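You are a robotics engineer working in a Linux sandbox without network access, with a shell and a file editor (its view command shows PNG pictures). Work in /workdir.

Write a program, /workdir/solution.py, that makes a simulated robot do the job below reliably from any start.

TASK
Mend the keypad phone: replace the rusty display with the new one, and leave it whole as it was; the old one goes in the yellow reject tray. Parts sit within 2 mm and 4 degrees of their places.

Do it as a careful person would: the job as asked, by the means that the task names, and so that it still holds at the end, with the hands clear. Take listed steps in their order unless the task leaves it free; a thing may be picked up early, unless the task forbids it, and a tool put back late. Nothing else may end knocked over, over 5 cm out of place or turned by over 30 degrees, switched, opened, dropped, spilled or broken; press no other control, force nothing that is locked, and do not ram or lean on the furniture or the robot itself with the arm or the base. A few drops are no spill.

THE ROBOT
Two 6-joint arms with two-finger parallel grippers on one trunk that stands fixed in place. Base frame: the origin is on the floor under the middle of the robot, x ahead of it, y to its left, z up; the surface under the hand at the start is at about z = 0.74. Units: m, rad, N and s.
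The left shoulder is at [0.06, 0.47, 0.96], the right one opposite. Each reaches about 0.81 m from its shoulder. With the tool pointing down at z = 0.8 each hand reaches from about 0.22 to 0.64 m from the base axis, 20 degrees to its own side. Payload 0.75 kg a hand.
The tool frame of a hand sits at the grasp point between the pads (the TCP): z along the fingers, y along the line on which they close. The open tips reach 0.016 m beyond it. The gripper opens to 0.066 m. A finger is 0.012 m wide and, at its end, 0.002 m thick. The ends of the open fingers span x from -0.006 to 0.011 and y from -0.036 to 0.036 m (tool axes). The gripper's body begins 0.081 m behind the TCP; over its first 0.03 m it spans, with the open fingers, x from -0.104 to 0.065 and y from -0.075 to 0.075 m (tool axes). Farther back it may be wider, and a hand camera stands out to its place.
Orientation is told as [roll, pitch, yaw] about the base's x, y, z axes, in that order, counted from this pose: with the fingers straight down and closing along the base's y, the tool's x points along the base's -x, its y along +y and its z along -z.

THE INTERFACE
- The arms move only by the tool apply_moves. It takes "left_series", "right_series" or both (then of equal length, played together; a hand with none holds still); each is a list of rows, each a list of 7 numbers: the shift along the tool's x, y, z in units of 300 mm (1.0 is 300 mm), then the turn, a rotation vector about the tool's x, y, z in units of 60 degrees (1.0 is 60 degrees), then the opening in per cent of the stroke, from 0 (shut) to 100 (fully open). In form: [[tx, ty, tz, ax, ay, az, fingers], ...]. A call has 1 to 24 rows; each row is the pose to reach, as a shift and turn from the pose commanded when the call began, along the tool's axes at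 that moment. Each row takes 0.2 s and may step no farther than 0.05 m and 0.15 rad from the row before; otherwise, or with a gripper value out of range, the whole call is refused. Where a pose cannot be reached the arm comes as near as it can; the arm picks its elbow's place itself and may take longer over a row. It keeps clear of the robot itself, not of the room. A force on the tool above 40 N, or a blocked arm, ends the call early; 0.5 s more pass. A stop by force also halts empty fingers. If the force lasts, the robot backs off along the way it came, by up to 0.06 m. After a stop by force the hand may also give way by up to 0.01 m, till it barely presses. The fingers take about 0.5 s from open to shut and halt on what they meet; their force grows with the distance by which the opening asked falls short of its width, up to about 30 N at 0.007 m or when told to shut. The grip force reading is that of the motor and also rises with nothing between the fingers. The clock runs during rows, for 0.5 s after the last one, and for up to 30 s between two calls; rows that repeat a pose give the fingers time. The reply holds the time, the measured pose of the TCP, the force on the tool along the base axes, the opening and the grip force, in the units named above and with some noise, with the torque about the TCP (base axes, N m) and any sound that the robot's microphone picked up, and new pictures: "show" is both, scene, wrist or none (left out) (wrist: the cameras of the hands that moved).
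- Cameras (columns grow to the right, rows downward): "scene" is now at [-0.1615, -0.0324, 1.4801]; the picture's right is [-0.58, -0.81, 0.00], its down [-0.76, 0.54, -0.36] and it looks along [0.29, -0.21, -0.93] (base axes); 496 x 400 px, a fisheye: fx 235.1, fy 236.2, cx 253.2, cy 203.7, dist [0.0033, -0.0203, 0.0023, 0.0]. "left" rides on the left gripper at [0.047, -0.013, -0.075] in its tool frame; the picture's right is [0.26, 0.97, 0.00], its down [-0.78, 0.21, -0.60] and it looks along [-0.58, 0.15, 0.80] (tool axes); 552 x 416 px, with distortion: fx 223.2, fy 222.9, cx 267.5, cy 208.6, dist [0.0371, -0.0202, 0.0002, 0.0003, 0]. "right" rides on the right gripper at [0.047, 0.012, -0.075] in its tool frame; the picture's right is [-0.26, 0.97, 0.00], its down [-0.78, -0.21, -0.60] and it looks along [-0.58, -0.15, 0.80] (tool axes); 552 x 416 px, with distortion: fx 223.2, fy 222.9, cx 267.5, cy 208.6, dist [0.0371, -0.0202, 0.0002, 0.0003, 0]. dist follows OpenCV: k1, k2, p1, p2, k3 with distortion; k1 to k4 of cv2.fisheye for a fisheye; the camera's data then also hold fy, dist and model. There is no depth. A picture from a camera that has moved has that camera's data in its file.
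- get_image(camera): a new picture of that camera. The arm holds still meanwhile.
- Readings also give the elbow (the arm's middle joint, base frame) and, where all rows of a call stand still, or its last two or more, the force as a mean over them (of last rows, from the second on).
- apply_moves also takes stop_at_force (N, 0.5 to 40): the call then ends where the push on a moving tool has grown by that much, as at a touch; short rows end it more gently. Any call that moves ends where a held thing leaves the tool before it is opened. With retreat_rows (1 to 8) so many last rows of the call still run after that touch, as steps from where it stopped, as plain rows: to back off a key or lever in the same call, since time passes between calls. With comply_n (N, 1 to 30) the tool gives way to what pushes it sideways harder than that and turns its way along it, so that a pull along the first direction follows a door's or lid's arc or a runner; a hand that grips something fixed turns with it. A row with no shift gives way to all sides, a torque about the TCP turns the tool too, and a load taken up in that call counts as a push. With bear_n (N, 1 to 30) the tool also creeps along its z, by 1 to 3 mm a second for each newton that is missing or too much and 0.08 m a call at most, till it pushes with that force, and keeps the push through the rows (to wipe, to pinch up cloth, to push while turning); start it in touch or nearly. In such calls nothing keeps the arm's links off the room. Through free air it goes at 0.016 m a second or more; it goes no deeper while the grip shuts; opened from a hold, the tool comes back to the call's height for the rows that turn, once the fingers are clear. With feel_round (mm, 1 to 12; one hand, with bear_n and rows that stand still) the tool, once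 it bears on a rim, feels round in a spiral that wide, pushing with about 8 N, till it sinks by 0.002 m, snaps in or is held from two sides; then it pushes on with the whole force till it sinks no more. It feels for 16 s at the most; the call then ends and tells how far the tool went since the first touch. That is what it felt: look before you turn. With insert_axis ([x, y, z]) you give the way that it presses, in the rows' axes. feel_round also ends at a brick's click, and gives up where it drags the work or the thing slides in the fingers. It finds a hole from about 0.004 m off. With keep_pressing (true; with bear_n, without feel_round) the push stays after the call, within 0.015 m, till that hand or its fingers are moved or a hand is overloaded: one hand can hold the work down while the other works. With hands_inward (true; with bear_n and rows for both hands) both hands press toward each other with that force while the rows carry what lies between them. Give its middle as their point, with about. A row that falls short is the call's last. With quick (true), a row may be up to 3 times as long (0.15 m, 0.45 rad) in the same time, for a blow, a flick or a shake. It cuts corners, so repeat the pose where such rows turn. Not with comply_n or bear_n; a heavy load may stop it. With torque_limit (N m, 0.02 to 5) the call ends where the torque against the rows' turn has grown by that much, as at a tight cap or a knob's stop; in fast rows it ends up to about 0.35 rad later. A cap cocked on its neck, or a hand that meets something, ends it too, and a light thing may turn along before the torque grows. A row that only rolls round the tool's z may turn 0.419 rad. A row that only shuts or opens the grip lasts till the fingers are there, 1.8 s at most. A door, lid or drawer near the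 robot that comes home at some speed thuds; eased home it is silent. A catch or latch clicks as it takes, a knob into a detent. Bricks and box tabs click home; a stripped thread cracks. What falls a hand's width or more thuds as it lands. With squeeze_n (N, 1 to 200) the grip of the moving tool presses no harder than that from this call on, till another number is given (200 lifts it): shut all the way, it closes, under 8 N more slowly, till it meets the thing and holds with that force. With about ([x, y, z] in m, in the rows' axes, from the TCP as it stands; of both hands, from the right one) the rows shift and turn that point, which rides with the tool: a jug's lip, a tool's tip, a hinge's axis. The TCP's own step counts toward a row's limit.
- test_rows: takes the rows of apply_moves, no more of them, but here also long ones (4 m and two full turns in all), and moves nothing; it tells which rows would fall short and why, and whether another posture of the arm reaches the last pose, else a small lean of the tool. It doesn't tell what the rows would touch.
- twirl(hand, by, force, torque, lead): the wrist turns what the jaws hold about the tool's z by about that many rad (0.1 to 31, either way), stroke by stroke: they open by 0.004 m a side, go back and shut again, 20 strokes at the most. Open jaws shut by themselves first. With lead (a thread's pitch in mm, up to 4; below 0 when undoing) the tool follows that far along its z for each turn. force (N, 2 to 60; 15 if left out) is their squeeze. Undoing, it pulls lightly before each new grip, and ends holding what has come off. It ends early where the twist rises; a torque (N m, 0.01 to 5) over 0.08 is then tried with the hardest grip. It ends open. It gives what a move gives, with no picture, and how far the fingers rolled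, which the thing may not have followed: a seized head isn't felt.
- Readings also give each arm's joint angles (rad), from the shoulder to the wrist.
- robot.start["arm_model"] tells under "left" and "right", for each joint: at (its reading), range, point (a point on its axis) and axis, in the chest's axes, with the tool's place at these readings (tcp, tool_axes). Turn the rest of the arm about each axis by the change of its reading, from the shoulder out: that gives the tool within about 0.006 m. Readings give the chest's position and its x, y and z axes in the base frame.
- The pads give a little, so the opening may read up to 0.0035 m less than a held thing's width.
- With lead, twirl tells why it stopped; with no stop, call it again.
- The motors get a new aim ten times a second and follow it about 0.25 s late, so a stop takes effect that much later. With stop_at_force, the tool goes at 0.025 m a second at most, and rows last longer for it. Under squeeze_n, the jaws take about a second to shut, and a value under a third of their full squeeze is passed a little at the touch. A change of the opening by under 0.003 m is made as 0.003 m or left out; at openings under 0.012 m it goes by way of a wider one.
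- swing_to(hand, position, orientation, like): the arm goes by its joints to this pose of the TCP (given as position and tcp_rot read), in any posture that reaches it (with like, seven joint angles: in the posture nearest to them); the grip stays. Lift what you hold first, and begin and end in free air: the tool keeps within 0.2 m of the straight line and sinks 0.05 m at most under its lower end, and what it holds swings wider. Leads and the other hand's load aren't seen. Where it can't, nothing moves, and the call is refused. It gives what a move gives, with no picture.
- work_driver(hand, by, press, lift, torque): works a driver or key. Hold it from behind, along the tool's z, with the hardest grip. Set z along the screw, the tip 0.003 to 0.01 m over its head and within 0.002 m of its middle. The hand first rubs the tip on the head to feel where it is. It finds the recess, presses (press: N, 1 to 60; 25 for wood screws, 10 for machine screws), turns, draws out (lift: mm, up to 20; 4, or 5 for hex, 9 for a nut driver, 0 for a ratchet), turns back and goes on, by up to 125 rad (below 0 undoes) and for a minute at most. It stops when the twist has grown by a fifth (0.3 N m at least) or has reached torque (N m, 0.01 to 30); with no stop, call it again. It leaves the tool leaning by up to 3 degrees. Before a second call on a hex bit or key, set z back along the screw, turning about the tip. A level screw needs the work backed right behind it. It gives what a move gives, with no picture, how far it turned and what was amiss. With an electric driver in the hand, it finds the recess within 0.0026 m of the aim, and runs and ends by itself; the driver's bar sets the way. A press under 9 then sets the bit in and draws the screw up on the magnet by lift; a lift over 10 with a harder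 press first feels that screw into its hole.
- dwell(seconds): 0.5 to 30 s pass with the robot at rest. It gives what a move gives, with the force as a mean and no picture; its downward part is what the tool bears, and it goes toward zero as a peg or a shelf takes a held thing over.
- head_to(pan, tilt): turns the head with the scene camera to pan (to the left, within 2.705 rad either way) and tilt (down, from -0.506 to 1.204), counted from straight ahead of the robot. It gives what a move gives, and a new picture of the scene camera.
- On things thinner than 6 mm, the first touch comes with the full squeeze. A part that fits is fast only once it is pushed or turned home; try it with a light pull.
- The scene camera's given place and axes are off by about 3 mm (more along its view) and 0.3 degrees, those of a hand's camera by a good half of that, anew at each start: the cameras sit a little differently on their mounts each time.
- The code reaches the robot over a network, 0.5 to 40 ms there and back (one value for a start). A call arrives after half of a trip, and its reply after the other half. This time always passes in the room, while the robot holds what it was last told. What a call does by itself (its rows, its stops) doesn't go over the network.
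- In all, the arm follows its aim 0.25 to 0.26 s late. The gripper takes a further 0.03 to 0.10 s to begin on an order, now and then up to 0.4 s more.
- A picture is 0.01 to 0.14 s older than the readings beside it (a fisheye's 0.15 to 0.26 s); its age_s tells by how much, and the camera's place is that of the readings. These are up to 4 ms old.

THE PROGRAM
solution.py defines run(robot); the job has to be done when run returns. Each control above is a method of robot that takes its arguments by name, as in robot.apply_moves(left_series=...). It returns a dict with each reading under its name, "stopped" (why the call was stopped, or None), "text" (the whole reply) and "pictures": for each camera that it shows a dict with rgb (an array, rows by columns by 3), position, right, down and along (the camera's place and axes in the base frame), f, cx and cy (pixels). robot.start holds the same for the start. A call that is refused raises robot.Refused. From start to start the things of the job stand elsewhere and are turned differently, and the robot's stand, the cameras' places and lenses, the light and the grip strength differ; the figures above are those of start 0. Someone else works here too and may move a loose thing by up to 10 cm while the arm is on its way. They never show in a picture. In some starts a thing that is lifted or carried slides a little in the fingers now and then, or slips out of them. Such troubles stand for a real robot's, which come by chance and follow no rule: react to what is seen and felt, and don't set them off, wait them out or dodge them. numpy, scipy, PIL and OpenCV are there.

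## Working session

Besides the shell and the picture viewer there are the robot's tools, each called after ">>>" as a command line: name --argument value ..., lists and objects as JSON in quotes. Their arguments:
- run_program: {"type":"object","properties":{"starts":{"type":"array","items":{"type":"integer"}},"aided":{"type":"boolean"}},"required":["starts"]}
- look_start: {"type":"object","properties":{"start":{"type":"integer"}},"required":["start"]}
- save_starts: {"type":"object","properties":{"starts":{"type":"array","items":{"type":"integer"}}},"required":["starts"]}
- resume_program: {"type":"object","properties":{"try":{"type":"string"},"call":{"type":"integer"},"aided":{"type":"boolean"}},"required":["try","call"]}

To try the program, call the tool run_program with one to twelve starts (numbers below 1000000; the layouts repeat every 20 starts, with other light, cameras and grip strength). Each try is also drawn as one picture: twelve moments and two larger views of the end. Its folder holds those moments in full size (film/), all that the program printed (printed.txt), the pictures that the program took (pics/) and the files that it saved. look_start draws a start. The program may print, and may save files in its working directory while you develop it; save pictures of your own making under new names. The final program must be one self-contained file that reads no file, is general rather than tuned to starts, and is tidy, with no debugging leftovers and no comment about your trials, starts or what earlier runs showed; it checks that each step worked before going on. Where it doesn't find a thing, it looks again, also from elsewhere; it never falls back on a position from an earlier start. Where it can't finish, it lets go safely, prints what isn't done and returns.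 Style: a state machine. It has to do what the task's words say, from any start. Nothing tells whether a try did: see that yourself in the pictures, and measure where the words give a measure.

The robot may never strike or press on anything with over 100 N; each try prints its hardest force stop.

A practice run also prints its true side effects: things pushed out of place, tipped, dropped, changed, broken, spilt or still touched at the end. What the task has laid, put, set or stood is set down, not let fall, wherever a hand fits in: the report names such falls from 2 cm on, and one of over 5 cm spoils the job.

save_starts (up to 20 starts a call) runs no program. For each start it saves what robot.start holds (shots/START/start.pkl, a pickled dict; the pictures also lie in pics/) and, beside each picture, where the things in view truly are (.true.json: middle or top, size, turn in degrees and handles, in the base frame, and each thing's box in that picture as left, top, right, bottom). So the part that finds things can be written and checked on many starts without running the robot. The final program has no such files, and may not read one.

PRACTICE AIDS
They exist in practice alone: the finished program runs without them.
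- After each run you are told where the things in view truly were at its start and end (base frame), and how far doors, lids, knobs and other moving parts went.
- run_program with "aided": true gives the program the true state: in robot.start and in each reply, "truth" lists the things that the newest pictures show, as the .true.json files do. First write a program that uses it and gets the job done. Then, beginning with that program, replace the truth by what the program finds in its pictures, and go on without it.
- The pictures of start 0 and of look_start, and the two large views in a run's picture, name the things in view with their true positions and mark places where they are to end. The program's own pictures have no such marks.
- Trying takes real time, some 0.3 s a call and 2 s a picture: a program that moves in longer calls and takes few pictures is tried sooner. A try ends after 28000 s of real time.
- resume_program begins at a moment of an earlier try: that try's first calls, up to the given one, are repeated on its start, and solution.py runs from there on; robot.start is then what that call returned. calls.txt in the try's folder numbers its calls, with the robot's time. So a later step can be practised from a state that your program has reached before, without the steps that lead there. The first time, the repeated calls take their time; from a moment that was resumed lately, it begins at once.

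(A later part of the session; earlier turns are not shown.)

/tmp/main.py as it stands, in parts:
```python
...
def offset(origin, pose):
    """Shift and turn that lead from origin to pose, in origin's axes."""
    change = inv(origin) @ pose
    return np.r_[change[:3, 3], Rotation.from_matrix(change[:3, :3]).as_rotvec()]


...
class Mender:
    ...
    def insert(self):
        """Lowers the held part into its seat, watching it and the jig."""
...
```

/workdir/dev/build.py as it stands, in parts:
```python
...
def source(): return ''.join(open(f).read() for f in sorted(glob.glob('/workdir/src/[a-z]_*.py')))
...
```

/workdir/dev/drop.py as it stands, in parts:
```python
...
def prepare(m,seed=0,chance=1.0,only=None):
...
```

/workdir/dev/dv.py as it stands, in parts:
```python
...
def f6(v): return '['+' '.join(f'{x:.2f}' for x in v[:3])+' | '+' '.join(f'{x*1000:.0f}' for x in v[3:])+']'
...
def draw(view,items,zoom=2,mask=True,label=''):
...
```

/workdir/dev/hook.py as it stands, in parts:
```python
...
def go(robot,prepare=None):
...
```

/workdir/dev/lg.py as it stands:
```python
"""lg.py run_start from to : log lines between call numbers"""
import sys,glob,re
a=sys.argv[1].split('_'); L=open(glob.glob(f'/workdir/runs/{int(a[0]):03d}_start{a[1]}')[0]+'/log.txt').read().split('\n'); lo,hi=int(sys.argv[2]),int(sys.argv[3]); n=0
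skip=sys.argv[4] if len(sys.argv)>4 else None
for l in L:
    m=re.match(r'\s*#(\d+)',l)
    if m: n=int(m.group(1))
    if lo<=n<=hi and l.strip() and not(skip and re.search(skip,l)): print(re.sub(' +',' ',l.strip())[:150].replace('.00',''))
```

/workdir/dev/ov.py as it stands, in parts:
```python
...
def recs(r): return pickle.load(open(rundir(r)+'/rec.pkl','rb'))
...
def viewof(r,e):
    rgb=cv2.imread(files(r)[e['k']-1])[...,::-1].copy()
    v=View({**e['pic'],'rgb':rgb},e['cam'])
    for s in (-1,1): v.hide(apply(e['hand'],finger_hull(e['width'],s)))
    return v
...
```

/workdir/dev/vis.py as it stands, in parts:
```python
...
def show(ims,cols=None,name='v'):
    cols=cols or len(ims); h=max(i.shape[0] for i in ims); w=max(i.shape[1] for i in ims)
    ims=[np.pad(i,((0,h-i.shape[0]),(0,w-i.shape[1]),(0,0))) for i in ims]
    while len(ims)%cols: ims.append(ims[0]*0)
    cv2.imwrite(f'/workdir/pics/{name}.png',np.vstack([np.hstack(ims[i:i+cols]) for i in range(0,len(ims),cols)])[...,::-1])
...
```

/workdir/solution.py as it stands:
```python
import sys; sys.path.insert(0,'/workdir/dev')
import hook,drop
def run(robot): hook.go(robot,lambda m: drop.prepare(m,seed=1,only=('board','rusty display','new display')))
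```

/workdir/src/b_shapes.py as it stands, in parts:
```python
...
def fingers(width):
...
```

```bash
cd /workdir; python3 dev/lg.py 31_18 148 182 'move' | cut -c1-125; python3 - <<'E'
import sys; sys.path.insert(0,'/workdir/dev')
from ov import *
R=recs('31_18'); ims=[]
for n in (145,147,163):
    e=[e for e in R if e['n']>=n and e['name']=='board'][0]; v=viewof('31_18',e); v.hidden[:]=0
    im=draw(v,[(fingers(e['width']),e['hand'],[]),(e['body'],e['pose'],[])],4,mask=False)
    ims.append(np.ascontiguousarray(im[400:900,720:1500])); print(n,f6(offset(e['pose'],e['hand'])))
show(ims[1:],2)
E
```

```text
#150 == look board > rails
#152 board ok 0.96/214/0.9 n5 [379.72 -126.83 776.40 | -187 -8 -12] T[ 381 -123] z773 y0 t10
#152 == salvage board > rails
#153 jig ok 0.97/231/0.9 n1 [383.76 -113.38 740.06 | -6 4 -6] T[ 385 -110] z766 y0 t0
#153 rails ok 1/62/0.9 n1 [352.41 -312.98 740.51 | 1 3 -7]
grasps 185 1.4 b3.0 [6 1.09 -3.86 | 200 0 0] 1.7 b2.8 [-10 1.44 -5.59 | 200 0 0]
#153 == rescue board > rails
open 47.75880426171735 -> 47.8 [355.30 -125.72 854.22 | 2 -1 -10] f [ 1.4 0.8 -0.2]
#157 board ok 0.98/202/0.9 n1 [378.25 -124.59 776.56 | -192 -17 -18] T[ 381 -123] z773 y0 t10
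#159 board ok 0.98/194/0.9 n1 [378.28 -124.35 776.51 | -191 -17 -15] T[ 381 -123] z773 y0 t10
#161 board ok 0.97/190/0.9 n1 [378.04 -123.95 776.73 | -187 -13 -12] T[ 381 -123] z773 y0 t10
steer [0.16 -0.67 2.73 | -6 -4 -2] f [-2.2 -3. 8.3]
#163 board ok 0.95/187/0.9 n1 [378.03 -124.09 776.56 | -185 -12 -11] T[ 381 -123] z773 y0 t10
PRINT board to rails: the fingers do not get round it
#163 == recover board > rails
-- release
open 47.75880426171735 -> 47.5 [372.29 -124.08 773.72 | -28 -11 3129] f [ 1.3 -0.1 1.7]
#166 == look board > rails
#169 board ok 0.94/214/0.8 n5 [379.71 -126.88 775.99 | -184 -10 -11] T[ 381 -123] z773 y0 t10
#169 == salvage board > rails
#170 jig ok 0.97/237/0.9 n1 [383.59 -113.53 739.94 | -6 4 -6] T[ 385 -110] z766 y0 t0
#170 rails ok 1/62/0.9 n1 [352.31 -313.05 740.48 | 1 4 -6]
grasps 181 1.7 b2.8 [-10 1.44 -5.59 | 200 0 0] 1.7 b2.7 [-10 0.51 -3.59 | 100 0 0]
#170 == rescue board > rails
open 47.75880426171734 -> 47.8 [352.33 -124.19 854.14 | -2 0 -13] f [ 1.4 0.8 -0.1]
#174 board ok 0.96/181/0.9 n1 [379.18 -125.50 775.55 | -185 -7 -11] T[ 381 -123] z773 y0 t10
#176 board ok 0.93/183/0.8 n1 [379.47 -125.21 776.34 | -183 -6 -11] T[ 381 -123] z773 y0 t10
#178 board ok 0.94/181/0.9 n1 [379.29 -125.33 776.47 | -180 -7 -10] T[ 381 -123] z773 y0 t10
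steer [0.27 0.15 0.79 | -7 7 1] f [-2.3 -2.2 0.8]
#180 board ok 0.94/175/0.9 n1 [379.45 -125.07 776.66 | -179 -7 -11] T[ 381 -123] z773 y0 t10
steer [0.41 0.11 0.49 | -8 7 2] f [-2.3 -3. 3.7]
#182 board ok 0.94/174/0.9 n1 [379.42 -125.04 776.72 | -178 -7 -11] T[ 381 -123] z773 y0 t10
open 0 -> 40.3 [397.54 -123.01 773.91 | 15 -5 -4] f [ 2.4 2.2 -0.3]
145 [-28.74 0.34 -2.51 | 196 -2 2]
147 [-28.43 0.62 -2.94 | 198 -4 6]
163 [-6.94 1.37 -2.47 | -5 -302 3124]
```

View /workdir/pics/v.png

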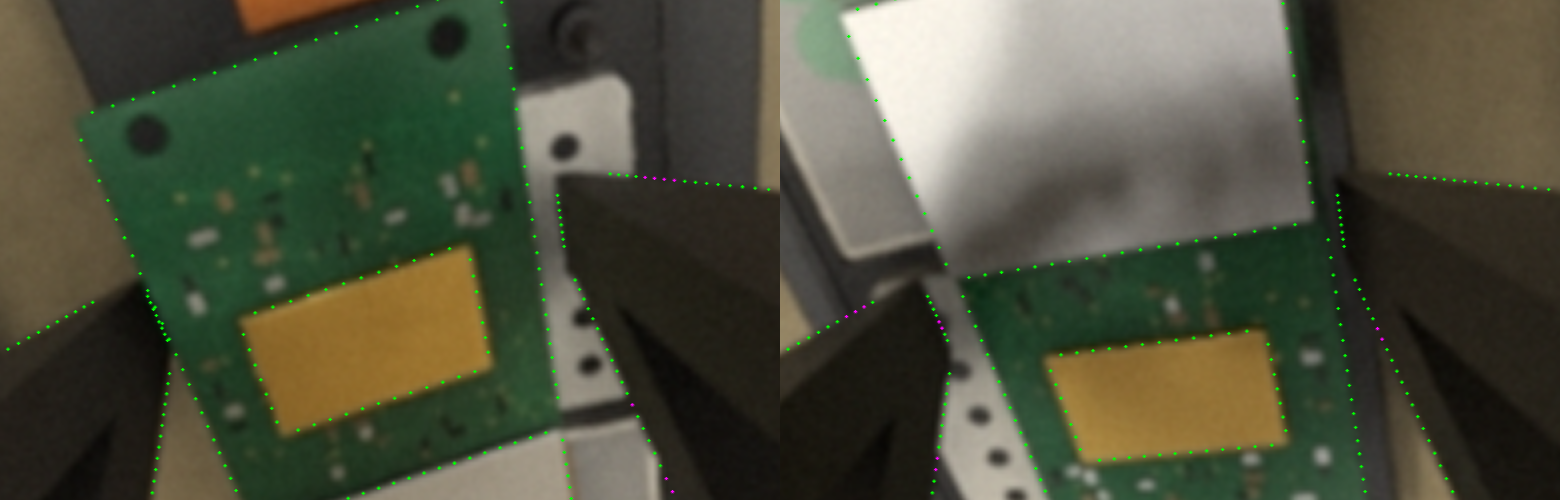

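```bash
cd /workdir; python3 dev/sm.py 26 27 28 29 30 31 | grep -o '[a-z]\{3\}:[^ ]*\[d[^]]*\]' | sed 's/:.*\[/ [/' | sort | awk '{k=$1; $1=""; a[k]=a[k] $0} END{for(k in a) print k a[k]}'; cat > dev/use.sh <<'E'
#!/bin/sh
# use.sh plain | log | drop "args"
cd /workdir
case $1 in
plain) python3 -c "import sys; sys.path.insert(0,'dev'); import build; open('solution.py','w').write(build.source())";;
log) printf "import sys; sys.path.insert(0,'/workdir/dev')\nimport hook\ndef run(robot): hook.go(robot)\n" > solution.py;;
drop) printf "import sys; sys.path.insert(0,'/workdir/dev')\nimport hook,drop\ndef run(robot): hook.go(robot,lambda m: drop.prepare(m,$2))\n" > solution.py;;
esac
E
chmod +x dev/use.sh; dev/use.sh plain; python3 -c "import solution"; wc solution.py
```

```text
bat [d-16 t17 z0] [d-23 t170 z0^] [d-32 t79 z7^ NO] [d-35 t170 z0^] [d-37 t163 z0^] [d-59 t14 z0] [d-60 t11 z0] [d-68 t13 z0] [d-90 t0 z15]
new [d115 t0 z0] [d115 t0 z0] [d13 t3 z30] [d14 t0 z33] [d14 t3 z30] [d17 t10 z29] [d18 t0 z30] [d36 t0 z0] [d38 t0 z0] [d38 t9 z0] [d45 t10 z0] [d51 t16 z0]
cha [d-21 t175 z2^] [d-22 t176 z2^] [d-34 t41 z0^] [d-36 t12 z0] [d-38 t41 z0] [d-40 t12 z0] [d-52 t2 z6] [d-79 t21 z0] [d-9 t164 z-3^]
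rus [d11 t0 z30] [d12 t90 z0 NO] [d22 t9 z0] [d27 t166 z0^] [d28 t166 z0^] [d32 t165 z0^] [d33 t165 z0^] [d34 t166 z0^] [d48 t10 z0] [d49 t180 z0^] [d54 t15 z0] [d56 t11 z0] [d56 t12 z0] [d56 t13 z0] [d74 t0 z0] [d8 t2 z29] [d8 t5 z29] [d81 t0 z22]
cov [d-20 t166 z0^] [d-20 t171 z7^] [d-27 t154 z0] [d-28 t155 z0^] [d-42 t170 z5^] [d-42 t38 z0] [d-55 t1 z6] [d-55 t2 z6] [d-70 t9 z7] [d-71 t14 z0] [d-82 t9 z7] [d-84 t16 z0] [d-84 t18 z0]
boa [d-11 t0 z37] [d-12 t10 z33] [d-14 t11 z33] [d-2 t0 z37] [d-21 t14 z0] [d-23 t167 z-1^] [d-23 t178 z6^] [d-25 t166 z0^] [d-29 t14 z0] [d-29 t15 z0] [d-29 t15 z0] [d-29 t165 z0^] [d-35 t17 z0] [d-44 t0 z7] [d-44 t16 z0] [d-46 t14 z0] [d-48 t12 z0] [d-49 t2 z6] [d-50 t0 z7] [d-53 t12 z0] [d-54 t12 z0] [d-54 t13 z0] [d-54 t14 z0] [d-55 t14 z0] [d-56 t14 z0] [d-57 t12 z0] [d-61 t11 z0] [d-62 t1 z6] [d-68 t1 z6] [d-70 t23 z0] [d-75 t34 z0] [d-76 t30 z0] [d-78 t27 z0] [d-86 t31 z0] [d-86 t31 z0]
 1500  8997 72691 solution.py
```

>>> run_program --starts '[22,23]'

```text
start 22: the program ran to its end; ended at 561 s after 576 calls; force stops 0; side effects: none; picture: runs/032_start22/film.png
truly, at the start (base frame, m): new display middle [0.479, 0.135, 0.757], turned -94.0 degrees; front shell middle [0.385, -0.06, 0.771], turned -90.0 degrees; battery cover middle [0.385, -0.06, 0.778], turned -90.0 degrees; rejects top [0.305, 0.13, 0.744], turned -87.0 degrees; yellow reject tray middle [0.305, 0.13, 0.751], turned -87.0 degrees; parts board middle [0.479, 0.135, 0.747], turned -93.0 degrees; parts board middle [0.355, -0.26, 0.747], turned -90.0 degrees; yellow small plug middle [0.431, 0.404, 0.744], turned -90.0 degrees; leaflet middle [0.672, 0.061, 0.873], turned -91.0 degrees; yellow lead middle [0.289, 0.425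, 0.742]; orange keypad phone middle [0.546, 0.378, 0.772], turned -90.0 degrees; yellow wide plug middle [0.43, 0.446, 0.744], turned -90.0 degrees
truly, at the end (base frame, m): new display middle [0.406, -0.06, 0.771], turned -90.0 degrees; front shell middle [0.385, -0.06, 0.771], turned -90.0 degrees; battery cover middle [0.385, -0.06, 0.778], turned -90.0 degrees; rusty display middle [0.309, 0.13, 0.746], turned -87.0 degrees; rejects top [0.306, 0.129, 0.744], turned -87.0 degrees; yellow lead middle [0.289, 0.425, 0.742]; yellow wide plug middle [0.43, 0.446, 0.744], turned -90.0 degrees; parts board middle [0.355, -0.26, 0.747], turned -90.0 degrees; orange keypad phone middle [0.546, 0.378, 0.772], turned -90.0 degrees; purple phone middle [0.567, 0.466, 0.772], turned -90.0 degrees; yellow reject tray middle [0.306, 0.129, 0.751], turned -87.0 degrees; green phone middle [0.564, 0.554, 0.772], turned -90.0 degrees; parts board middle [0.479, 0.135, 0.747], turned -93.0 degrees

start 23: the program ran to its end; ended at 499 s after 512 calls; force stops 0; side effects: none; picture: runs/032_start23/film.png
truly, at the start (base frame, m): new display middle [0.445, 0.033, 0.757], turned -121.0 degrees; front shell middle [0.385, -0.16, 0.771], turned -90.0 degrees; battery cover middle [0.385, -0.16, 0.778], turned -90.0 degrees; rejects top [0.305, 0.03, 0.744], turned -87.0 degrees; yellow reject tray middle [0.305, 0.03, 0.751], turned -87.0 degrees; parts board middle [0.355, -0.36, 0.747], turned -90.0 degrees; parts board middle [0.445, 0.033, 0.747], turned -120.0 degrees; leaflet middle [0.66, -0.118, 0.873], turned -83.0 degrees; yellow small plug middle [0.431, 0.304, 0.744], turned -90.0 degrees; orange keypad phone middle [0.546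, 0.278, 0.772], turned -90.0 degrees; yellow lead middle [0.289, 0.325, 0.742]; yellow wide plug middle [0.431, 0.346, 0.744], turned -90.0 degrees
truly, at the end (base frame, m): new display middle [0.406, -0.16, 0.771], turned -90.0 degrees; front shell middle [0.385, -0.16, 0.771], turned -90.0 degrees; battery cover middle [0.385, -0.16, 0.778], turned -89.0 degrees; rusty display middle [0.306, 0.032, 0.746], turned -87.0 degrees; rejects top [0.305, 0.03, 0.744], turned -87.0 degrees; yellow lead middle [0.289, 0.325, 0.742]; parts board middle [0.355, -0.36, 0.747], turned -90.0 degrees; green phone middle [0.564, 0.454, 0.772], turned -90.0 degrees; purple phone middle [0.567, 0.366, 0.772], turned -90.0 degrees; orange keypad phone middle [0.546, 0.278, 0.772], turned -90.0 degrees; yellow reject tray middle [0.305, 0.03, 0.751], turned -87.0 degrees
battery to jig: the right arm stopped: stopped in row 9 (right hand): the held thing left the tool; the commanded pose is now the measured one
```

View /workdir/runs/032_start23/film.png

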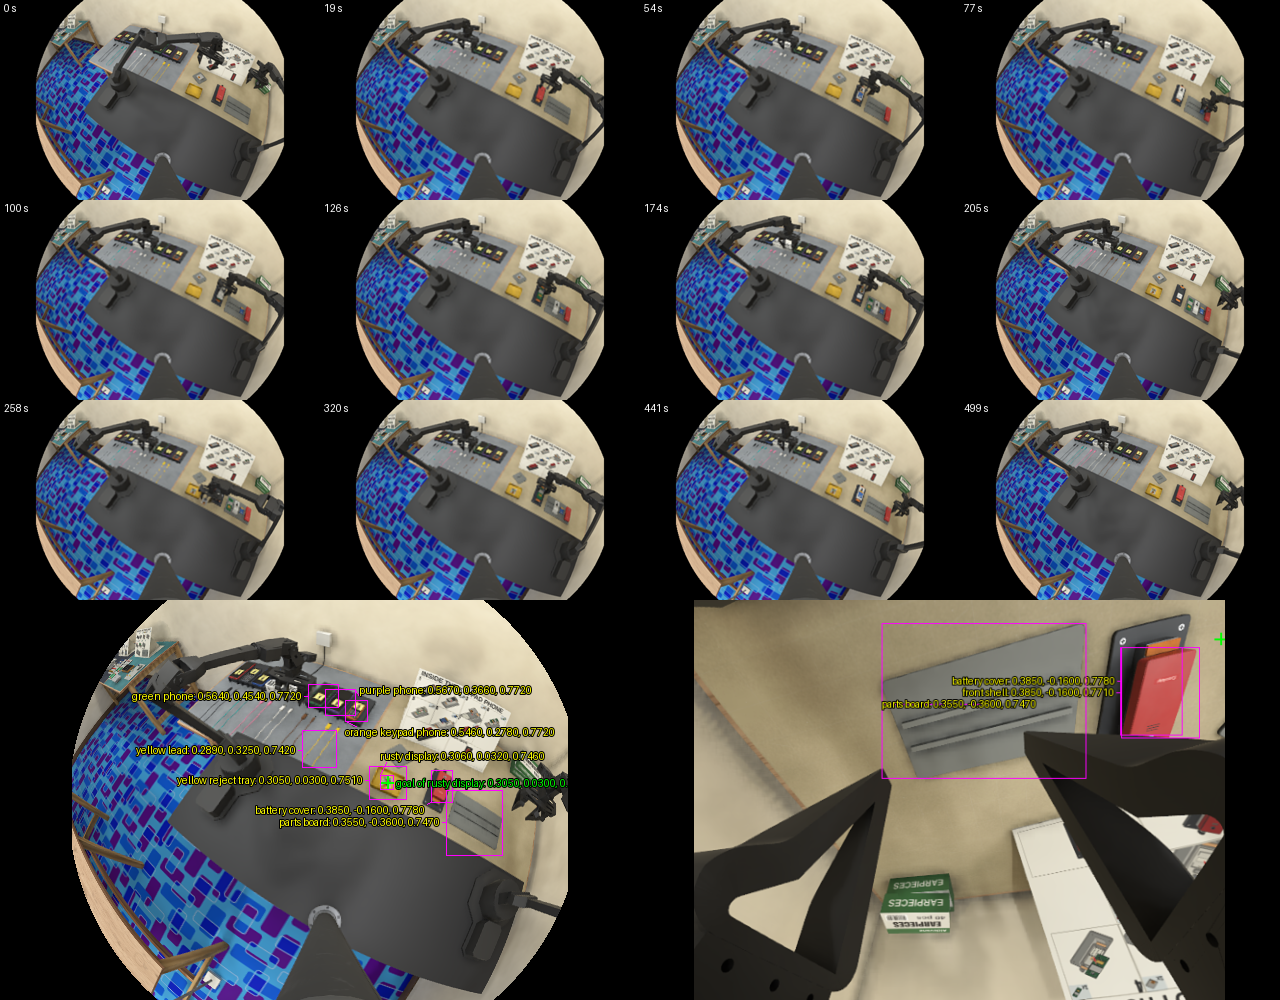

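```bash
cd /workdir; dev/use.sh log
```

```text
(no output)
```

>>> run_program --starts '[40,41,44,45,46,47,48,49,50,51]' --aided true

```text
start 40: the program ran to its end; ended at 552 s after 597 calls; force stops 0; side effects: none; picture: runs/033_start40/film.png
truly, at the start (base frame, m): new display middle [0.464, 0.107, 0.757], turned -99.0 degrees; front shell middle [0.385, -0.11, 0.771], turned -90.0 degrees; battery cover middle [0.385, -0.11, 0.778], turned -90.0 degrees; rejects top [0.305, 0.08, 0.744], turned -87.0 degrees; parts board middle [0.355, -0.31, 0.747], turned -90.0 degrees; yellow reject tray middle [0.305, 0.08, 0.751], turned -87.0 degrees; parts board middle [0.464, 0.107, 0.747], turned -98.0 degrees; yellow small plug middle [0.431, 0.354, 0.744], turned -90.0 degrees; yellow lead middle [0.289, 0.375, 0.742]; orange keypad phone middle [0.546, 0.328, 0.772], turned -90.0 degrees; leaflet middle [0.686, -0.011, 0.873], turned -98.0 degrees; yellow wide plug middle [0.431, 0.396, 0.744], turned -90.0 degrees
truly, at the end (base frame, m): new display middle [0.406, -0.11, 0.771], turned -90.0 degrees; front shell middle [0.385, -0.11, 0.771], turned -90.0 degrees; battery cover middle [0.385, -0.11, 0.778], turned -90.0 degrees; rusty display middle [0.305, 0.081, 0.746], turned -41.0 degrees; rejects top [0.305, 0.08, 0.744], turned -87.0 degrees; yellow lead middle [0.289, 0.375, 0.742]; parts board middle [0.355, -0.31, 0.747], turned -90.0 degrees; yellow wide plug middle [0.431, 0.396, 0.744], turned -90.0 degrees; orange keypad phone middle [0.546, 0.328, 0.772], turned -90.0 degrees; purple phone middle [0.567, 0.416, 0.772], turned -90.0 degrees; green phone middle [0.564, 0.504, 0.772], turned -90.0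 degrees; yellow reject tray middle [0.305, 0.08, 0.751], turned -87.0 degrees; parts board middle [0.464, 0.107, 0.747], turned -98.0 degrees

start 41: the program ran to its end; ended at 624 s after 652 calls; force stops 0; side effects: none; picture: runs/033_start41/film.png
truly, at the start (base frame, m): new display middle [0.517, 0.182, 0.757], turned -116.0 degrees; battery cover middle [0.485, -0.06, 0.778], turned -90.0 degrees; rejects top [0.419, 0.047, 0.744], turned -173.0 degrees; yellow reject tray middle [0.419, 0.047, 0.751], turned -173.0 degrees; parts board middle [0.455, -0.26, 0.747], turned -90.0 degrees; parts board middle [0.517, 0.182, 0.747], turned -115.0 degrees; yellow lead middle [0.389, 0.425, 0.742]; leaflet middle [0.728, -0.161, 0.873], turned -87.0 degrees
truly, at the end (base frame, m): new display middle [0.506, -0.06, 0.771], turned -90.0 degrees; phone board middle [0.485, -0.06, 0.775], turned -90.0 degrees; front shell middle [0.485, -0.06, 0.771], turned -90.0 degrees; battery cover middle [0.485, -0.06, 0.778], turned -90.0 degrees; rusty display middle [0.419, 0.045, 0.746], turned -174.0 degrees; rejects top [0.419, 0.047, 0.744], turned -173.0 degrees; yellow lead middle [0.389, 0.425, 0.742]; parts board middle [0.455, -0.26, 0.747], turned -90.0 degrees; yellow wide plug middle [0.531, 0.446, 0.744], turned -90.0 degrees; parts board middle [0.517, 0.182, 0.747], turned -115.0 degrees; orange keypad phone middle [0.646, 0.378, 0.772], turned -90.0 degrees; purple phone middle [0.667, 0.466, 0.772], turned -90.0 degrees; yellow reject tray middle [0.419, 0.047, 0.751], turned -173.0 degrees; green phone middle [0.664, 0.554, 0.772], turned -90.0 degrees
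battery to rails: the right arm stopped: stopped in row 5 (right hand): the held thing left the tool; the commanded pose is now the measured one

start 44: the program ran to its end; ended at 534 s after 546 calls; force stops 0; side effects: none; picture: runs/033_start44/film.png
truly, at the start (base frame, m): new display middle [0.455, 0.105, 0.757], turned -66.0 degrees; front shell middle [0.385, -0.11, 0.771], turned -90.0 degrees; battery cover middle [0.385, -0.11, 0.778], turned -90.0 degrees; rejects top [0.305, 0.08, 0.744], turned -87.0 degrees; yellow reject tray middle [0.305, 0.08, 0.751], turned -87.0 degrees; parts board middle [0.455, 0.105, 0.747], turned -65.0 degrees; parts board middle [0.355, -0.31, 0.747], turned -90.0 degrees; yellow small plug middle [0.431, 0.354, 0.744], turned -90.0 degrees; yellow lead middle [0.289, 0.375, 0.742]; orange keypad phone middle [0.546, 0.328, 0.772], turned -90.0 degrees; yellow wide plug middle [0.431, 0.396, 0.744], turned -90.0 degrees; leaflet middle [0.676, -0.044, 0.873], turned -78.0 degrees; purple phone middle [0.567, 0.416, 0.772], turned -90.0 degrees; brown pin plug middle [0.435, 0.472, 0.744], turned -90.0 degrees
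truly, at the end (base frame, m): new display middle [0.406, -0.11, 0.771], turned -90.0 degrees; front shell middle [0.385, -0.11, 0.771], turned -90.0 degrees; battery cover middle [0.385, -0.11, 0.778], turned -90.0 degrees; rusty display middle [0.307, 0.082, 0.746], turned -42.0 degrees; rejects top [0.305, 0.08, 0.744], turned -87.0 degrees; yellow lead middle [0.289, 0.375, 0.742]; parts board middle [0.355, -0.31, 0.747], turned -90.0 degrees; orange keypad phone middle [0.546, 0.328, 0.772], turned -90.0 degrees; purple phone middle [0.567, 0.416, 0.772], turned -90.0 degrees; green phone middle [0.564, 0.504, 0.772], turned -90.0 degrees; yellow reject tray middle [0.305, 0.08, 0.751], turned -87.0 degrees; parts board middle [0.455, 0.105, 0.747], turned -65.0 degrees

start 45: the program ran to its end; ended at 525 s after 547 calls; force stops 0; side effects: none; picture: runs/033_start45/film.png
truly, at the start (base frame, m): new display middle [0.432, 0.109, 0.757], turned -75.0 degrees; front shell middle [0.385, -0.11, 0.771], turned -90.0 degrees; battery cover middle [0.385, -0.11, 0.778], turned -90.0 degrees; rejects top [0.305, 0.08, 0.744], turned -87.0 degrees; yellow reject tray middle [0.305, 0.08, 0.751], turned -87.0 degrees; parts board middle [0.432, 0.109, 0.747], turned -74.0 degrees; parts board middle [0.355, -0.31, 0.747], turned -90.0 degrees; leaflet middle [0.681, -0.075, 0.873], turned -100.0 degrees; yellow small plug middle [0.431, 0.354, 0.744], turned -90.0 degrees; orange keypad phone middle [0.546, 0.328, 0.772], turned -90.0 degrees; yellow lead middle [0.289, 0.375, 0.742]; yellow wide plug middle [0.431, 0.396, 0.744], turned -90.0 degrees
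truly, at the end (base frame, m): new display middle [0.406, -0.11, 0.771], turned -90.0 degrees; front shell middle [0.385, -0.11, 0.771], turned -90.0 degrees; battery cover middle [0.385, -0.11, 0.778], turned -90.0 degrees; rusty display middle [0.305, 0.078, 0.746], turned -64.0 degrees; rejects top [0.305, 0.08, 0.744], turned -87.0 degrees; yellow lead middle [0.289, 0.375, 0.742]; parts board middle [0.355, -0.31, 0.747], turned -90.0 degrees; orange keypad phone middle [0.546, 0.328, 0.772], turned -90.0 degrees; purple phone middle [0.567, 0.416, 0.772], turned -90.0 degrees; green phone middle [0.564, 0.504, 0.772], turned -90.0 degrees; parts board middle [0.432, 0.109, 0.747], turned -74.0 degrees; yellow reject tray middle [0.305, 0.08, 0.751], turned -87.0 degrees

start 46: the program ran to its end; ended at 507 s after 518 calls; force stops 0; side effects: none; picture: runs/033_start46/film.png
truly, at the start (base frame, m): new display middle [0.429, 0.104, 0.757], turned -92.0 degrees; front shell middle [0.385, -0.11, 0.771], turned -90.0 degrees; battery cover middle [0.385, -0.11, 0.778], turned -90.0 degrees; rejects top [0.305, 0.08, 0.744], turned -87.0 degrees; yellow reject tray middle [0.305, 0.08, 0.751], turned -87.0 degrees; leaflet middle [0.612, -0.177, 0.873], turned -89.0 degrees; parts board middle [0.429, 0.104, 0.747], turned -91.0 degrees; parts board middle [0.355, -0.31, 0.747], turned -90.0 degrees; yellow small plug middle [0.431, 0.354, 0.744], turned -90.0 degrees; orange keypad phone middle [0.546, 0.328, 0.772], turned -90.0 degrees; yellow lead middle [0.289, 0.375, 0.742]; earpieces box middle [0.75, -0.536, 0.807], turned -103.0 degrees; yellow wide plug middle [0.431, 0.396, 0.744], turned -90.0 degrees; earpieces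 box middle [0.75, -0.53, 0.762], turned -96.0 degrees
truly, at the end (base frame, m): new display middle [0.406, -0.11, 0.771], turned -90.0 degrees; front shell middle [0.385, -0.11, 0.771], turned -90.0 degrees; battery cover middle [0.385, -0.11, 0.778], turned -90.0 degrees; rusty display middle [0.306, 0.082, 0.746], turned -18.0 degrees; rejects top [0.305, 0.08, 0.744], turned -87.0 degrees; yellow lead middle [0.289, 0.375, 0.742]; parts board middle [0.355, -0.31, 0.747], turned -90.0 degrees; orange keypad phone middle [0.546, 0.328, 0.772], turned -90.0 degrees; purple phone middle [0.567, 0.416, 0.772], turned -90.0 degrees; green phone middle [0.564, 0.504, 0.772], turned -90.0 degrees; yellow reject tray middle [0.305, 0.08, 0.751], turned -87.0 degrees; parts board middle [0.429, 0.104, 0.747], turned -91.0 degrees; leaflet middle [0.612, -0.177, 0.873], turned -89.0 degrees

start 47: the program ran to its end; ended at 569 s after 638 calls; force stops 0; side effects: none; picture: runs/033_start47/film.png
truly, at the start (base frame, m): new display middle [0.426, 0.137, 0.757], turned -100.0 degrees; front shell middle [0.435, -0.11, 0.771], turned -90.0 degrees; battery cover middle [0.435, -0.11, 0.778], turned -90.0 degrees; rejects top [0.374, 0.009, 0.744], turned -84.0 degrees; parts board middle [0.426, 0.137, 0.747], turned -99.0 degrees; yellow reject tray middle [0.374, 0.009, 0.751], turned -84.0 degrees; parts board middle [0.405, -0.31, 0.747], turned -90.0 degrees; yellow lead middle [0.339, 0.375, 0.742]; leaflet middle [0.661, -0.188, 0.873], turned -89.0 degrees; orange keypad phone middle [0.596, 0.328, 0.772], turned -90.0 degrees; yellow wide plug middle [0.481, 0.396, 0.744], turned -90.0 degrees
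truly, at the end (base frame, m): new display middle [0.456, -0.11, 0.771], turned -90.0 degrees; front shell middle [0.435, -0.11, 0.771], turned -90.0 degrees; battery cover middle [0.435, -0.11, 0.778], turned -90.0 degrees; rusty display middle [0.375, 0.011, 0.746], turned -84.0 degrees; rejects top [0.374, 0.009, 0.744], turned -84.0 degrees; yellow lead middle [0.339, 0.375, 0.742]; parts board middle [0.405, -0.31, 0.747], turned -90.0 degrees; yellow wide plug middle [0.481, 0.396, 0.744], turned -90.0 degrees; yellow small plug middle [0.481, 0.354, 0.744], turned -90.0 degrees; brown pin plug middle [0.485, 0.472, 0.744], turned -90.0 degrees; orange keypad phone middle [0.596, 0.328, 0.772], turned -90.0 degrees; parts board middle [0.426, 0.137, 0.747], turned -99.0 degrees; purple phone middle [0.617, 0.416, 0.772], turned -90.0 degrees; green phone middle [0.614, 0.504, 0.772], turned -90.0 degrees; leaflet middle [0.661, -0.188, 0.873], turned -89.0 degrees

start 48: the program ran to its end; ended at 609 s after 634 calls; force stops 0; side effects: none; picture: runs/033_start48/film.png
truly, at the start (base frame, m): new display middle [0.524, 0.049, 0.757], turned -76.0 degrees; front shell middle [0.435, -0.06, 0.771], turned -90.0 degrees; battery cover middle [0.435, -0.06, 0.778], turned -90.0 degrees; rejects top [0.355, 0.13, 0.744], turned -87.0 degrees; yellow reject tray middle [0.355, 0.13, 0.751], turned -87.0 degrees; parts board middle [0.524, 0.049, 0.747], turned -75.0 degrees; parts board middle [0.405, -0.26, 0.747], turned -90.0 degrees; yellow lead middle [0.339, 0.425, 0.742]; leaflet middle [0.709, 0.039, 0.873], turned -88.0 degrees; orange keypad phone middle [0.596, 0.378, 0.772], turned -90.0 degrees
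truly, at the end (base frame, m): new display middle [0.456, -0.06, 0.771], turned -90.0 degrees; front shell middle [0.435, -0.06, 0.771], turned -90.0 degrees; battery cover middle [0.435, -0.06, 0.778], turned -91.0 degrees; rusty display middle [0.357, 0.13, 0.746], turned -87.0 degrees; rejects top [0.355, 0.13, 0.744], turned -87.0 degrees; yellow lead middle [0.339, 0.425, 0.742]; parts board middle [0.405, -0.26, 0.747], turned -90.0 degrees; yellow reject tray middle [0.355, 0.13, 0.751], turned -87.0 degrees; orange keypad phone middle [0.596, 0.378, 0.772], turned -90.0 degrees; purple phone middle [0.617, 0.466, 0.772], turned -90.0 degrees; green phone middle [0.614, 0.554, 0.772], turned -90.0 degrees

start 49: the program ran to its end; ended at 589 s after 650 calls; force stops 0; side effects: none; picture: runs/033_start49/film.png
truly, at the start (base frame, m): new display middle [0.493, 0.017, 0.757], turned -75.0 degrees; front shell middle [0.435, -0.21, 0.771], turned -90.0 degrees; battery cover middle [0.435, -0.21, 0.778], turned -90.0 degrees; rejects top [0.355, -0.02, 0.744], turned -87.0 degrees; yellow reject tray middle [0.355, -0.02, 0.751], turned -87.0 degrees; parts board middle [0.493, 0.017, 0.747], turned -74.0 degrees; parts board middle [0.405, -0.41, 0.747], turned -90.0 degrees; yellow lead middle [0.339, 0.275, 0.742]; leaflet middle [0.673, -0.197, 0.873], turned -91.0 degrees; orange keypad phone middle [0.596, 0.228, 0.772], turned -90.0 degrees; yellow wide plug middle [0.48, 0.296, 0.744], turned -90.0 degrees; brown pin plug middle [0.485, 0.372, 0.744], turned -90.0 degrees; purple phone middle [0.617, 0.316, 0.772], turned -90.0 degrees
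truly, at the end (base frame, m): new display middle [0.456, -0.21, 0.771], turned -90.0 degrees; front shell middle [0.435, -0.21, 0.771], turned -90.0 degrees; battery cover middle [0.435, -0.21, 0.778], turned -90.0 degrees; rusty display middle [0.357, -0.019, 0.746], turned -87.0 degrees; rejects top [0.357, -0.022, 0.744], turned -87.0 degrees; parts board middle [0.405, -0.41, 0.747], turned -90.0 degrees; yellow lead middle [0.339, 0.275, 0.742]; brown pin plug middle [0.485, 0.372, 0.744], turned -90.0 degrees; yellow wide plug middle [0.48, 0.296, 0.744], turned -90.0 degrees; green phone middle [0.614, 0.404, 0.772], turned -90.0 degrees; purple phone middle [0.617, 0.316, 0.772], turned -90.0 degrees; orange keypad phone middle [0.596, 0.228, 0.772], turned -90.0 degrees; leaflet middle [0.673, -0.197, 0.873], turned -91.0 degrees; yellow reject tray middle [0.357, -0.022, 0.751], turned -87.0 degrees
new display to jig: it does not sink into its seat

start 50: the program ran to its end; ended at 527 s after 554 calls; force stops 0; side effects: none; picture: runs/033_start50/film.png
truly, at the start (base frame, m): new display middle [0.443, 0.103, 0.757], turned -95.0 degrees; front shell middle [0.385, -0.11, 0.771], turned -90.0 degrees; battery cover middle [0.385, -0.11, 0.778], turned -90.0 degrees; rejects top [0.305, 0.08, 0.744], turned -87.0 degrees; parts board middle [0.355, -0.31, 0.747], turned -90.0 degrees; yellow reject tray middle [0.305, 0.08, 0.751], turned -87.0 degrees; leaflet middle [0.61, -0.123, 0.873], turned -90.0 degrees; parts board middle [0.443, 0.103, 0.747], turned -94.0 degrees
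truly, at the end (base frame, m): new display middle [0.406, -0.11, 0.771], turned -90.0 degrees; front shell middle [0.385, -0.11, 0.771], turned -90.0 degrees; battery cover middle [0.385, -0.11, 0.778], turned -90.0 degrees; rusty display middle [0.306, 0.081, 0.746], turned -41.0 degrees; rejects top [0.305, 0.08, 0.744], turned -87.0 degrees; yellow lead middle [0.289, 0.375, 0.742]; parts board middle [0.355, -0.31, 0.747], turned -90.0 degrees; orange keypad phone middle [0.546, 0.328, 0.772], turned -90.0 degrees; purple phone middle [0.567, 0.416, 0.772], turned -90.0 degrees; green phone middle [0.564, 0.504, 0.772], turned -90.0 degrees; yellow reject tray middle [0.305, 0.08, 0.751], turned -87.0 degrees; parts board middle [0.443, 0.103, 0.747], turned -94.0 degrees; leaflet middle [0.61, -0.123, 0.873], turned -90.0 degrees

start 51: the program ran to its end; ended at 540 s after 570 calls; force stops 0; side effects: none; picture: runs/033_start51/film.png
truly, at the start (base frame, m): new display middle [0.459, 0.013, 0.757], turned -121.0 degrees; front shell middle [0.385, -0.11, 0.771], turned -90.0 degrees; battery cover middle [0.385, -0.11, 0.778], turned -90.0 degrees; rejects top [0.305, 0.08, 0.744], turned -87.0 degrees; yellow reject tray middle [0.305, 0.08, 0.751], turned -87.0 degrees; parts board middle [0.459, 0.013, 0.747], turned -120.0 degrees; parts board middle [0.355, -0.31, 0.747], turned -90.0 degrees; yellow small plug middle [0.431, 0.354, 0.744], turned -90.0 degrees; orange keypad phone middle [0.546, 0.328, 0.772], turned -90.0 degrees; yellow lead middle [0.289, 0.375, 0.742]; leaflet middle [0.7, -0.053, 0.873], turned -85.0 degrees; yellow wide plug middle [0.431, 0.396, 0.744], turned -90.0 degrees
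truly, at the end (base frame, m): new display middle [0.406, -0.11, 0.771], turned -90.0 degrees; front shell middle [0.385, -0.11, 0.771], turned -90.0 degrees; battery cover middle [0.385, -0.11, 0.778], turned -90.0 degrees; rusty display middle [0.308, 0.086, 0.746], turned 180.0 degrees; rejects top [0.307, 0.085, 0.744], turned -89.0 degrees; yellow lead middle [0.289, 0.375, 0.742]; parts board middle [0.355, -0.31, 0.747], turned -90.0 degrees; yellow wide plug middle [0.431, 0.396, 0.744], turned -90.0 degrees; orange keypad phone middle [0.546, 0.328, 0.772], turned -90.0 degrees; purple phone middle [0.567, 0.416, 0.772], turned -90.0 degrees; green phone middle [0.564, 0.504, 0.772], turned -90.0 degrees; yellow reject tray middle [0.307, 0.085, 0.751], turned -89.0 degrees
```

```bash
cd /workdir; python3 dev/sm.py 33
```

```text
033_40  cov:L bat:L cha:L boa:L rus:L new:LIg boa:Iggg cha:IgP bat:Ig cov:IgP END#594 
033_41  cov:L bat:<SLIP>#56L cha:L boa:L rus:LL new:LIg boa:Ig cha:IgP bat:Ig cov:IgP END#649 
033_44  cov:L bat:L cha:L boa:L rus:L new:LIg boa:Ig cha:IgP bat:Ig cov:IgP END#543 
033_45  cov:L bat:L cha:L boa:L rus:L new:LIg boa:Ig cha:IgP bat:Ig cov:IgP END#544 
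033_46  cov:L bat:L cha:L boa:L rus:L new:LIg boa:Ig cha:IgP bat:Ig cov:IgP END#515 
033_47  cov:L bat:L cha:L boa:L rus:L new:LIg boa:Igg cha:IgP bat:Ig cov:IgP END#635 
033_48  cov:L bat:L cha:L boa:L rus:LL new:LIg boa:Ig cha:IgP bat:Ig cov:IgP END#631 
033_49  cov:L bat:L cha:L boa:L rus:L new:Igggg<it does not sink into its seat>#334LIg boa:Ig cha:IgP bat:Ig cov:IggP END#647 
033_50  cov:L bat:L cha:L boa:L rus:L new:LIg boa:Ig cha:IgP bat:Ig cov:IgP END#551 
033_51  cov:L bat:L cha:L boa:L rus:L new:LIg boa:Ig cha:IgP bat:Ig cov:IgP END#567 
```

```bash
cd /workdir; python3 dev/gl.py 33 | head -22 | cut -c1-150; python3 dev/lg.py 33_49 238 300 'jig ok' | sed 's/ ok [0-9./]* n[0-9]* \[[^]]*\]//' | cut -c1-100 | paste -sd' ' | fold -w 3000 | sed 's/#/\n#/g' | cut -c1-150
```

```text
new display 10 mean [ 0.2   0.23  0.35 10.6 ] min [-0.23 -0.1  -0.11  7.  ] max [ 0.59  0.77  0.91 23.  ]
     [0.1, -0.2, 2.51] 6 33_49#220  T[ 456 -210] z771 y0 t0
     [1.6, 0.76, 2.39] 16 33_49#260  T[ 458 -209] z771 y1 t0
     [0.4, 0.24, 2.49] 5 33_49#276  T[ 457 -210] z771 y1 t0
     [0.73, 0.52, 2.51] 25 33_49#332  T[ 457 -209] z771 y1 t0
board 10 mean [-0.29  0.23  0.8  15.5 ] min [-0.74 -0.14  0.32  8.  ] max [-0.02  0.46  3.02 23.  ]
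     [0.6, 0.35, 4.29] 17 33_40#334  T[ 387 -109] z777 y0 t0
     [0.65, 0.44, 4.18] 14 33_40#368  T[ 386 -110] z777 y0 t0
     [0.46, 0.25, 4.27] 10 33_47#317  T[ 436 -110] z777 y0 t0
chassis 10 mean [ 0.46  0.26  1.66 13.7 ] min [ 0.09 -0.33  1.22  9.  ] max [ 0.77  0.53  3.72 19.  ]
battery 10 mean [ 0.06 -0.01  0.34 10.9 ] min [-0.29 -0.26 -0.    7.  ] max [ 0.54  0.29  1.75 20.  ]
cover 10 mean [ 0.38  0.58  1.06 20.4 ] min [-0.26  0.02  0.9  14.  ] max [ 0.54  0.82  1.46 33.  ]
     [-1.49, -1.19, 8.41] 9 33_49#589  T[ 433 -211] z778 y0 t1
look new display 10 mean [ 0.19  0.09 -0.29  0.31 -0.16] min [-0.27 -0.38 -0.39  0.15 -0.37] max [ 0.41  0.33 -0.12  0.43  0.05]
look board 10 mean [-0.04  0.14  0.17  0.32  0.59] min [-0.76 -0.32 -0.24  0.07  0.2 ] max [0.36 0.37 0.63 0.76 1.06]
look chassis 20 mean [-0.09 -0.01  0.78  0.39  1.19] min [-0.34 -0.28 -0.1   0.09  0.27] max [0.24 0.35 1.58 0.96 2.1 ]
look battery 10 mean [-0.06  0.03 -0.2   0.4   0.13] min [-0.47 -0.25 -0.55  0.18 -0.3 ] max [0.23 0.53 0.23 0.62 0.69]
look cover 20 mean [ 0.05 -0.13  0.8   0.38  1.74] min [-0.39 -0.38 -0.17  0.13  0.7 ] max [ 0.49 -0.    1.67  0.89  2.76]
pick cover 10 med [ 0.11  0.26 -0.11] sd [0.03 0.05 0.07]
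pick battery 10 med [ 0.04 -0.08  0.  ] sd [0.24 0.25 0.55]
pick chassis 10 med [ 0.15 -0.04  0.15] sd [0.2  0.27 0.61]
pick board 10 med [-0.48 -0.06  0.17] sd [0.19 0.16 0.1 ]

#238 new display T[ 458 -210] z772 y0 t0 miss [1.44 -0.46 3.35 | -4 4 0] steer [0.52 -0.06 0.18 | -6 7 -1] f [-2.3 -0.8 0.6] 
#240 new display T[ 457 -210] z771 y0 t0 miss [0.90 -0.36 3.13 | -6 5 1] steer [0.22 -0.32 0.63 | -6 7 -1] f [-2.5 -2.1 0. ] 
#242 new display T[ 457 -210] z771 y0 t1 miss [0.77 -0.51 3.28 | -7 6 -1] steer [0.07 0.54 0.92 | -6 7 -2] f [-1.5 -1.7 -0.5] 
#244 new display T[ 457 -210] z772 y0 t1 miss [0.91 0.20 3.79 | -8 6 -2] steer [-0.19 0.41 0.21 | -8 9 -5] f [-0.5 -1.5 0.7] 
#246 new display T[ 457 -210] z772 y0 t1 miss [0.69 -0.04 3.66 | -8 8 -3] steer [-0.19 0.31 0.43 | -8 9 -4] f [ 0.9 0.6 -1.7] 
#248 new display T[ 457 -210] z772 y0 t1 miss [0.59 -0.10 3.71 | -8 9 -4] steer [0.85 1.70 1.58 | 1 0 1] f [1.2 0.3 1.5] 
#250 new display T[ 458 -209] z772 y0 t0 miss [1.38 1.23 3.53 | -1 1 1] steer [0.25 0.55 -0.13 | -2 7 -2] f [1.2 0.9 0.4] 
#252 new display T[ 457 -210] z771 y0 t0 miss [0.62 0.39 2.95 | -4 4 -1] steer [-0.27 0.51 0.26 | -2 6 -2] f [0.6 0.5 0.9] 
#254 new display T[ 457 -210] z771 y0 t0 miss [0.35 0.22 2.83 | -4 4 -0] steer [-0.30 0.37 1.48 | -2 6 -1] f [-0.1 0.2 0.1] 
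#256 new display T[ 457 -210] z771 y0 t0 miss [0.33 0.17 2.75 | -4 4 -0] steer [1.07 1.29 2.38 | 5 -7 12] f [-7.2 -2. 18.3] 
#258 new display T[ 458 -209] z771 y1 t1 miss [1.60 0.76 2.39 | 3 -8 12] push [-4] [453.53 -209.33 773.58 | 91 -396 1] f [-1.2 0.9 10.6] 
#260 new display T[ 458 -209] z771 y1 t0 -- lift move [0.76 0.70 1.76 | 0 -3 -1] f [ 0.8 0.5 -2. ] move [-0.06 0.26 0.71 | 3 -2 -0] f [ 2.1 1.2 -2.2] 
#263 new display T[ 458 -209] z782 y1 t1 miss [1.86 0.75 13.72 | 2 -13 20] move [-0.60 0.53 0.43 | -1 -3 -0] f [-0.2 1.2 0.8] 
#265 new display T[ 456 -210] z774 y0 t0 miss [-0.13 -0.11 6.06 | -3 -1 0] -- glide 
#266 new display T[ 456 -210] z774 y0 t0 miss [-0.13 -0.13 6.02 | -3 0 0] steer [-1.21 0.03 -0.52 | -2 4 0] f [0.7 0.1 1.1] 
#268 new display T[ 456 -210] z772 y0 t0 miss [-0.69 -0.40 4.01 | -4 3 1] steer [-0.98 0.11 0.37 | -2 2 3] f [-0.3 0.5 1.5] 
#270 new display T[ 456 -210] z772 y0 t0 miss [-0.48 -0.20 3.84 | -3 2 2] steer [-0.40 0.43 0.41 | 1 2 4] f [-0.7 -0.6 4.3] 
#272 new display T[ 456 -210] z771 y0 t0 miss [0.01 0.03 2.62 | -1 -0 4] steer [-0.05 0.82 1.54 | 1 -2 6] f [-3. -0.4 7.5] 
#274 new display T[ 457 -210] z771 y0 t0 miss [0.40 0.24 2.49 | -0 -2 6] push [-4] [452.36 -209.93 773.54 | 86 -390 1] f [1.2 0.8 8.6] 
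#276 new display T[ 457 -210] z771 y1 t0 -- lift move [0.25 1.26 1.65 | 4 -4 -1] f [ 0.7 0.8 -2.2] move [0.42 0.53 2.10 | 3 -3 -4] f [ 0.3 -0.2 -3.1] 
#279 new display T[ 458 -209] z783 y1 t0 miss [1.32 0.75 14.60 | -2 -9 17] move [-0.82 0.20 0.36 | 4 1 3] f [0.8 0.3 1.3] 
#281 new display T[ 456 -210] z774 y0 t0 miss [-0.44 -0.22 6.30 | 2 2 1] -- glide 
#282 new display T[ 456 -210] z774 y0 t0 miss [-0.44 -0.24 6.25 | 2 4 1] steer [-0.30 -1.45 -0.40 | 4 6 -2] f [-0.1 0.5 1.2] 
#284 new display T[ 457 -212] z773 y0 t0 miss [0.27 -1.78 4.47 | 3 5 -1] steer [-1.13 -0.41 0.40 | 5 6 -2] f [0.7 0.2 1.2] 
#286 new dis
play T[ 456 -211] z772 y0 t0 miss [-0.56 -0.69 4.24 | 4 5 -2] steer [-1.13 -0.55 -0.56 | 3 6 -3] f [-0.1 -0.9 0.7] 
#288 new display T[ 456 -211] z771 y0 t0 miss [-0.75 -1.18 3.16 | 2 5 -2] steer [1.10 1.16 0.45 | 1 8 -3] f [-1.9 -1.5 0.5] 
#290 new display T[ 458 -209] z771 y0 t0 miss [1.47 0.59 3.30 | -0 7 -3] steer [0.78 0.50 0.35 | -4 12 -6] f [-1. -0.8 -0.7] 
#292 new display T[ 458 -210] z772 y0 t1 miss [1.24 0.11 3.45 | -4 11 -4] steer [0.45 0.14 0.21 | -4 13 -6] f [-1. -0.4 -1.2] 
#294 new display T[ 457 -210] z771 y0 t1 miss [0.97 -0.09 3.40 | -5 13 -6] steer [0.75 0.52 1.14 | -6 15 -5] f [-0.9 -1.1 -0.5] 
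#296 new display T[ 458 -210] z772 y0 t1 miss [1.30 0.12 4.09 | -7 14 -5] steer [0.59 0.26 0.75 | -9 18 -6] f [-0.8 -0.4 -0.7] 
#298 new display T[ 458 -210] z772 y0 t1 miss [1.28 0.06 4.45 | -9 17 -5] steer [0.07 -0.39 0.28 | -11 20 -5] f [-0.2 0.2 -1.4] 
#300 new display T[ 457 -210] z772 y0 t1 miss [0.71 -0.47 4.32 | -13 21 -5] steer [-0.26 0.05 -0.17 | -8 20 -1] f [ 2.1 2.2 -0.8]
```

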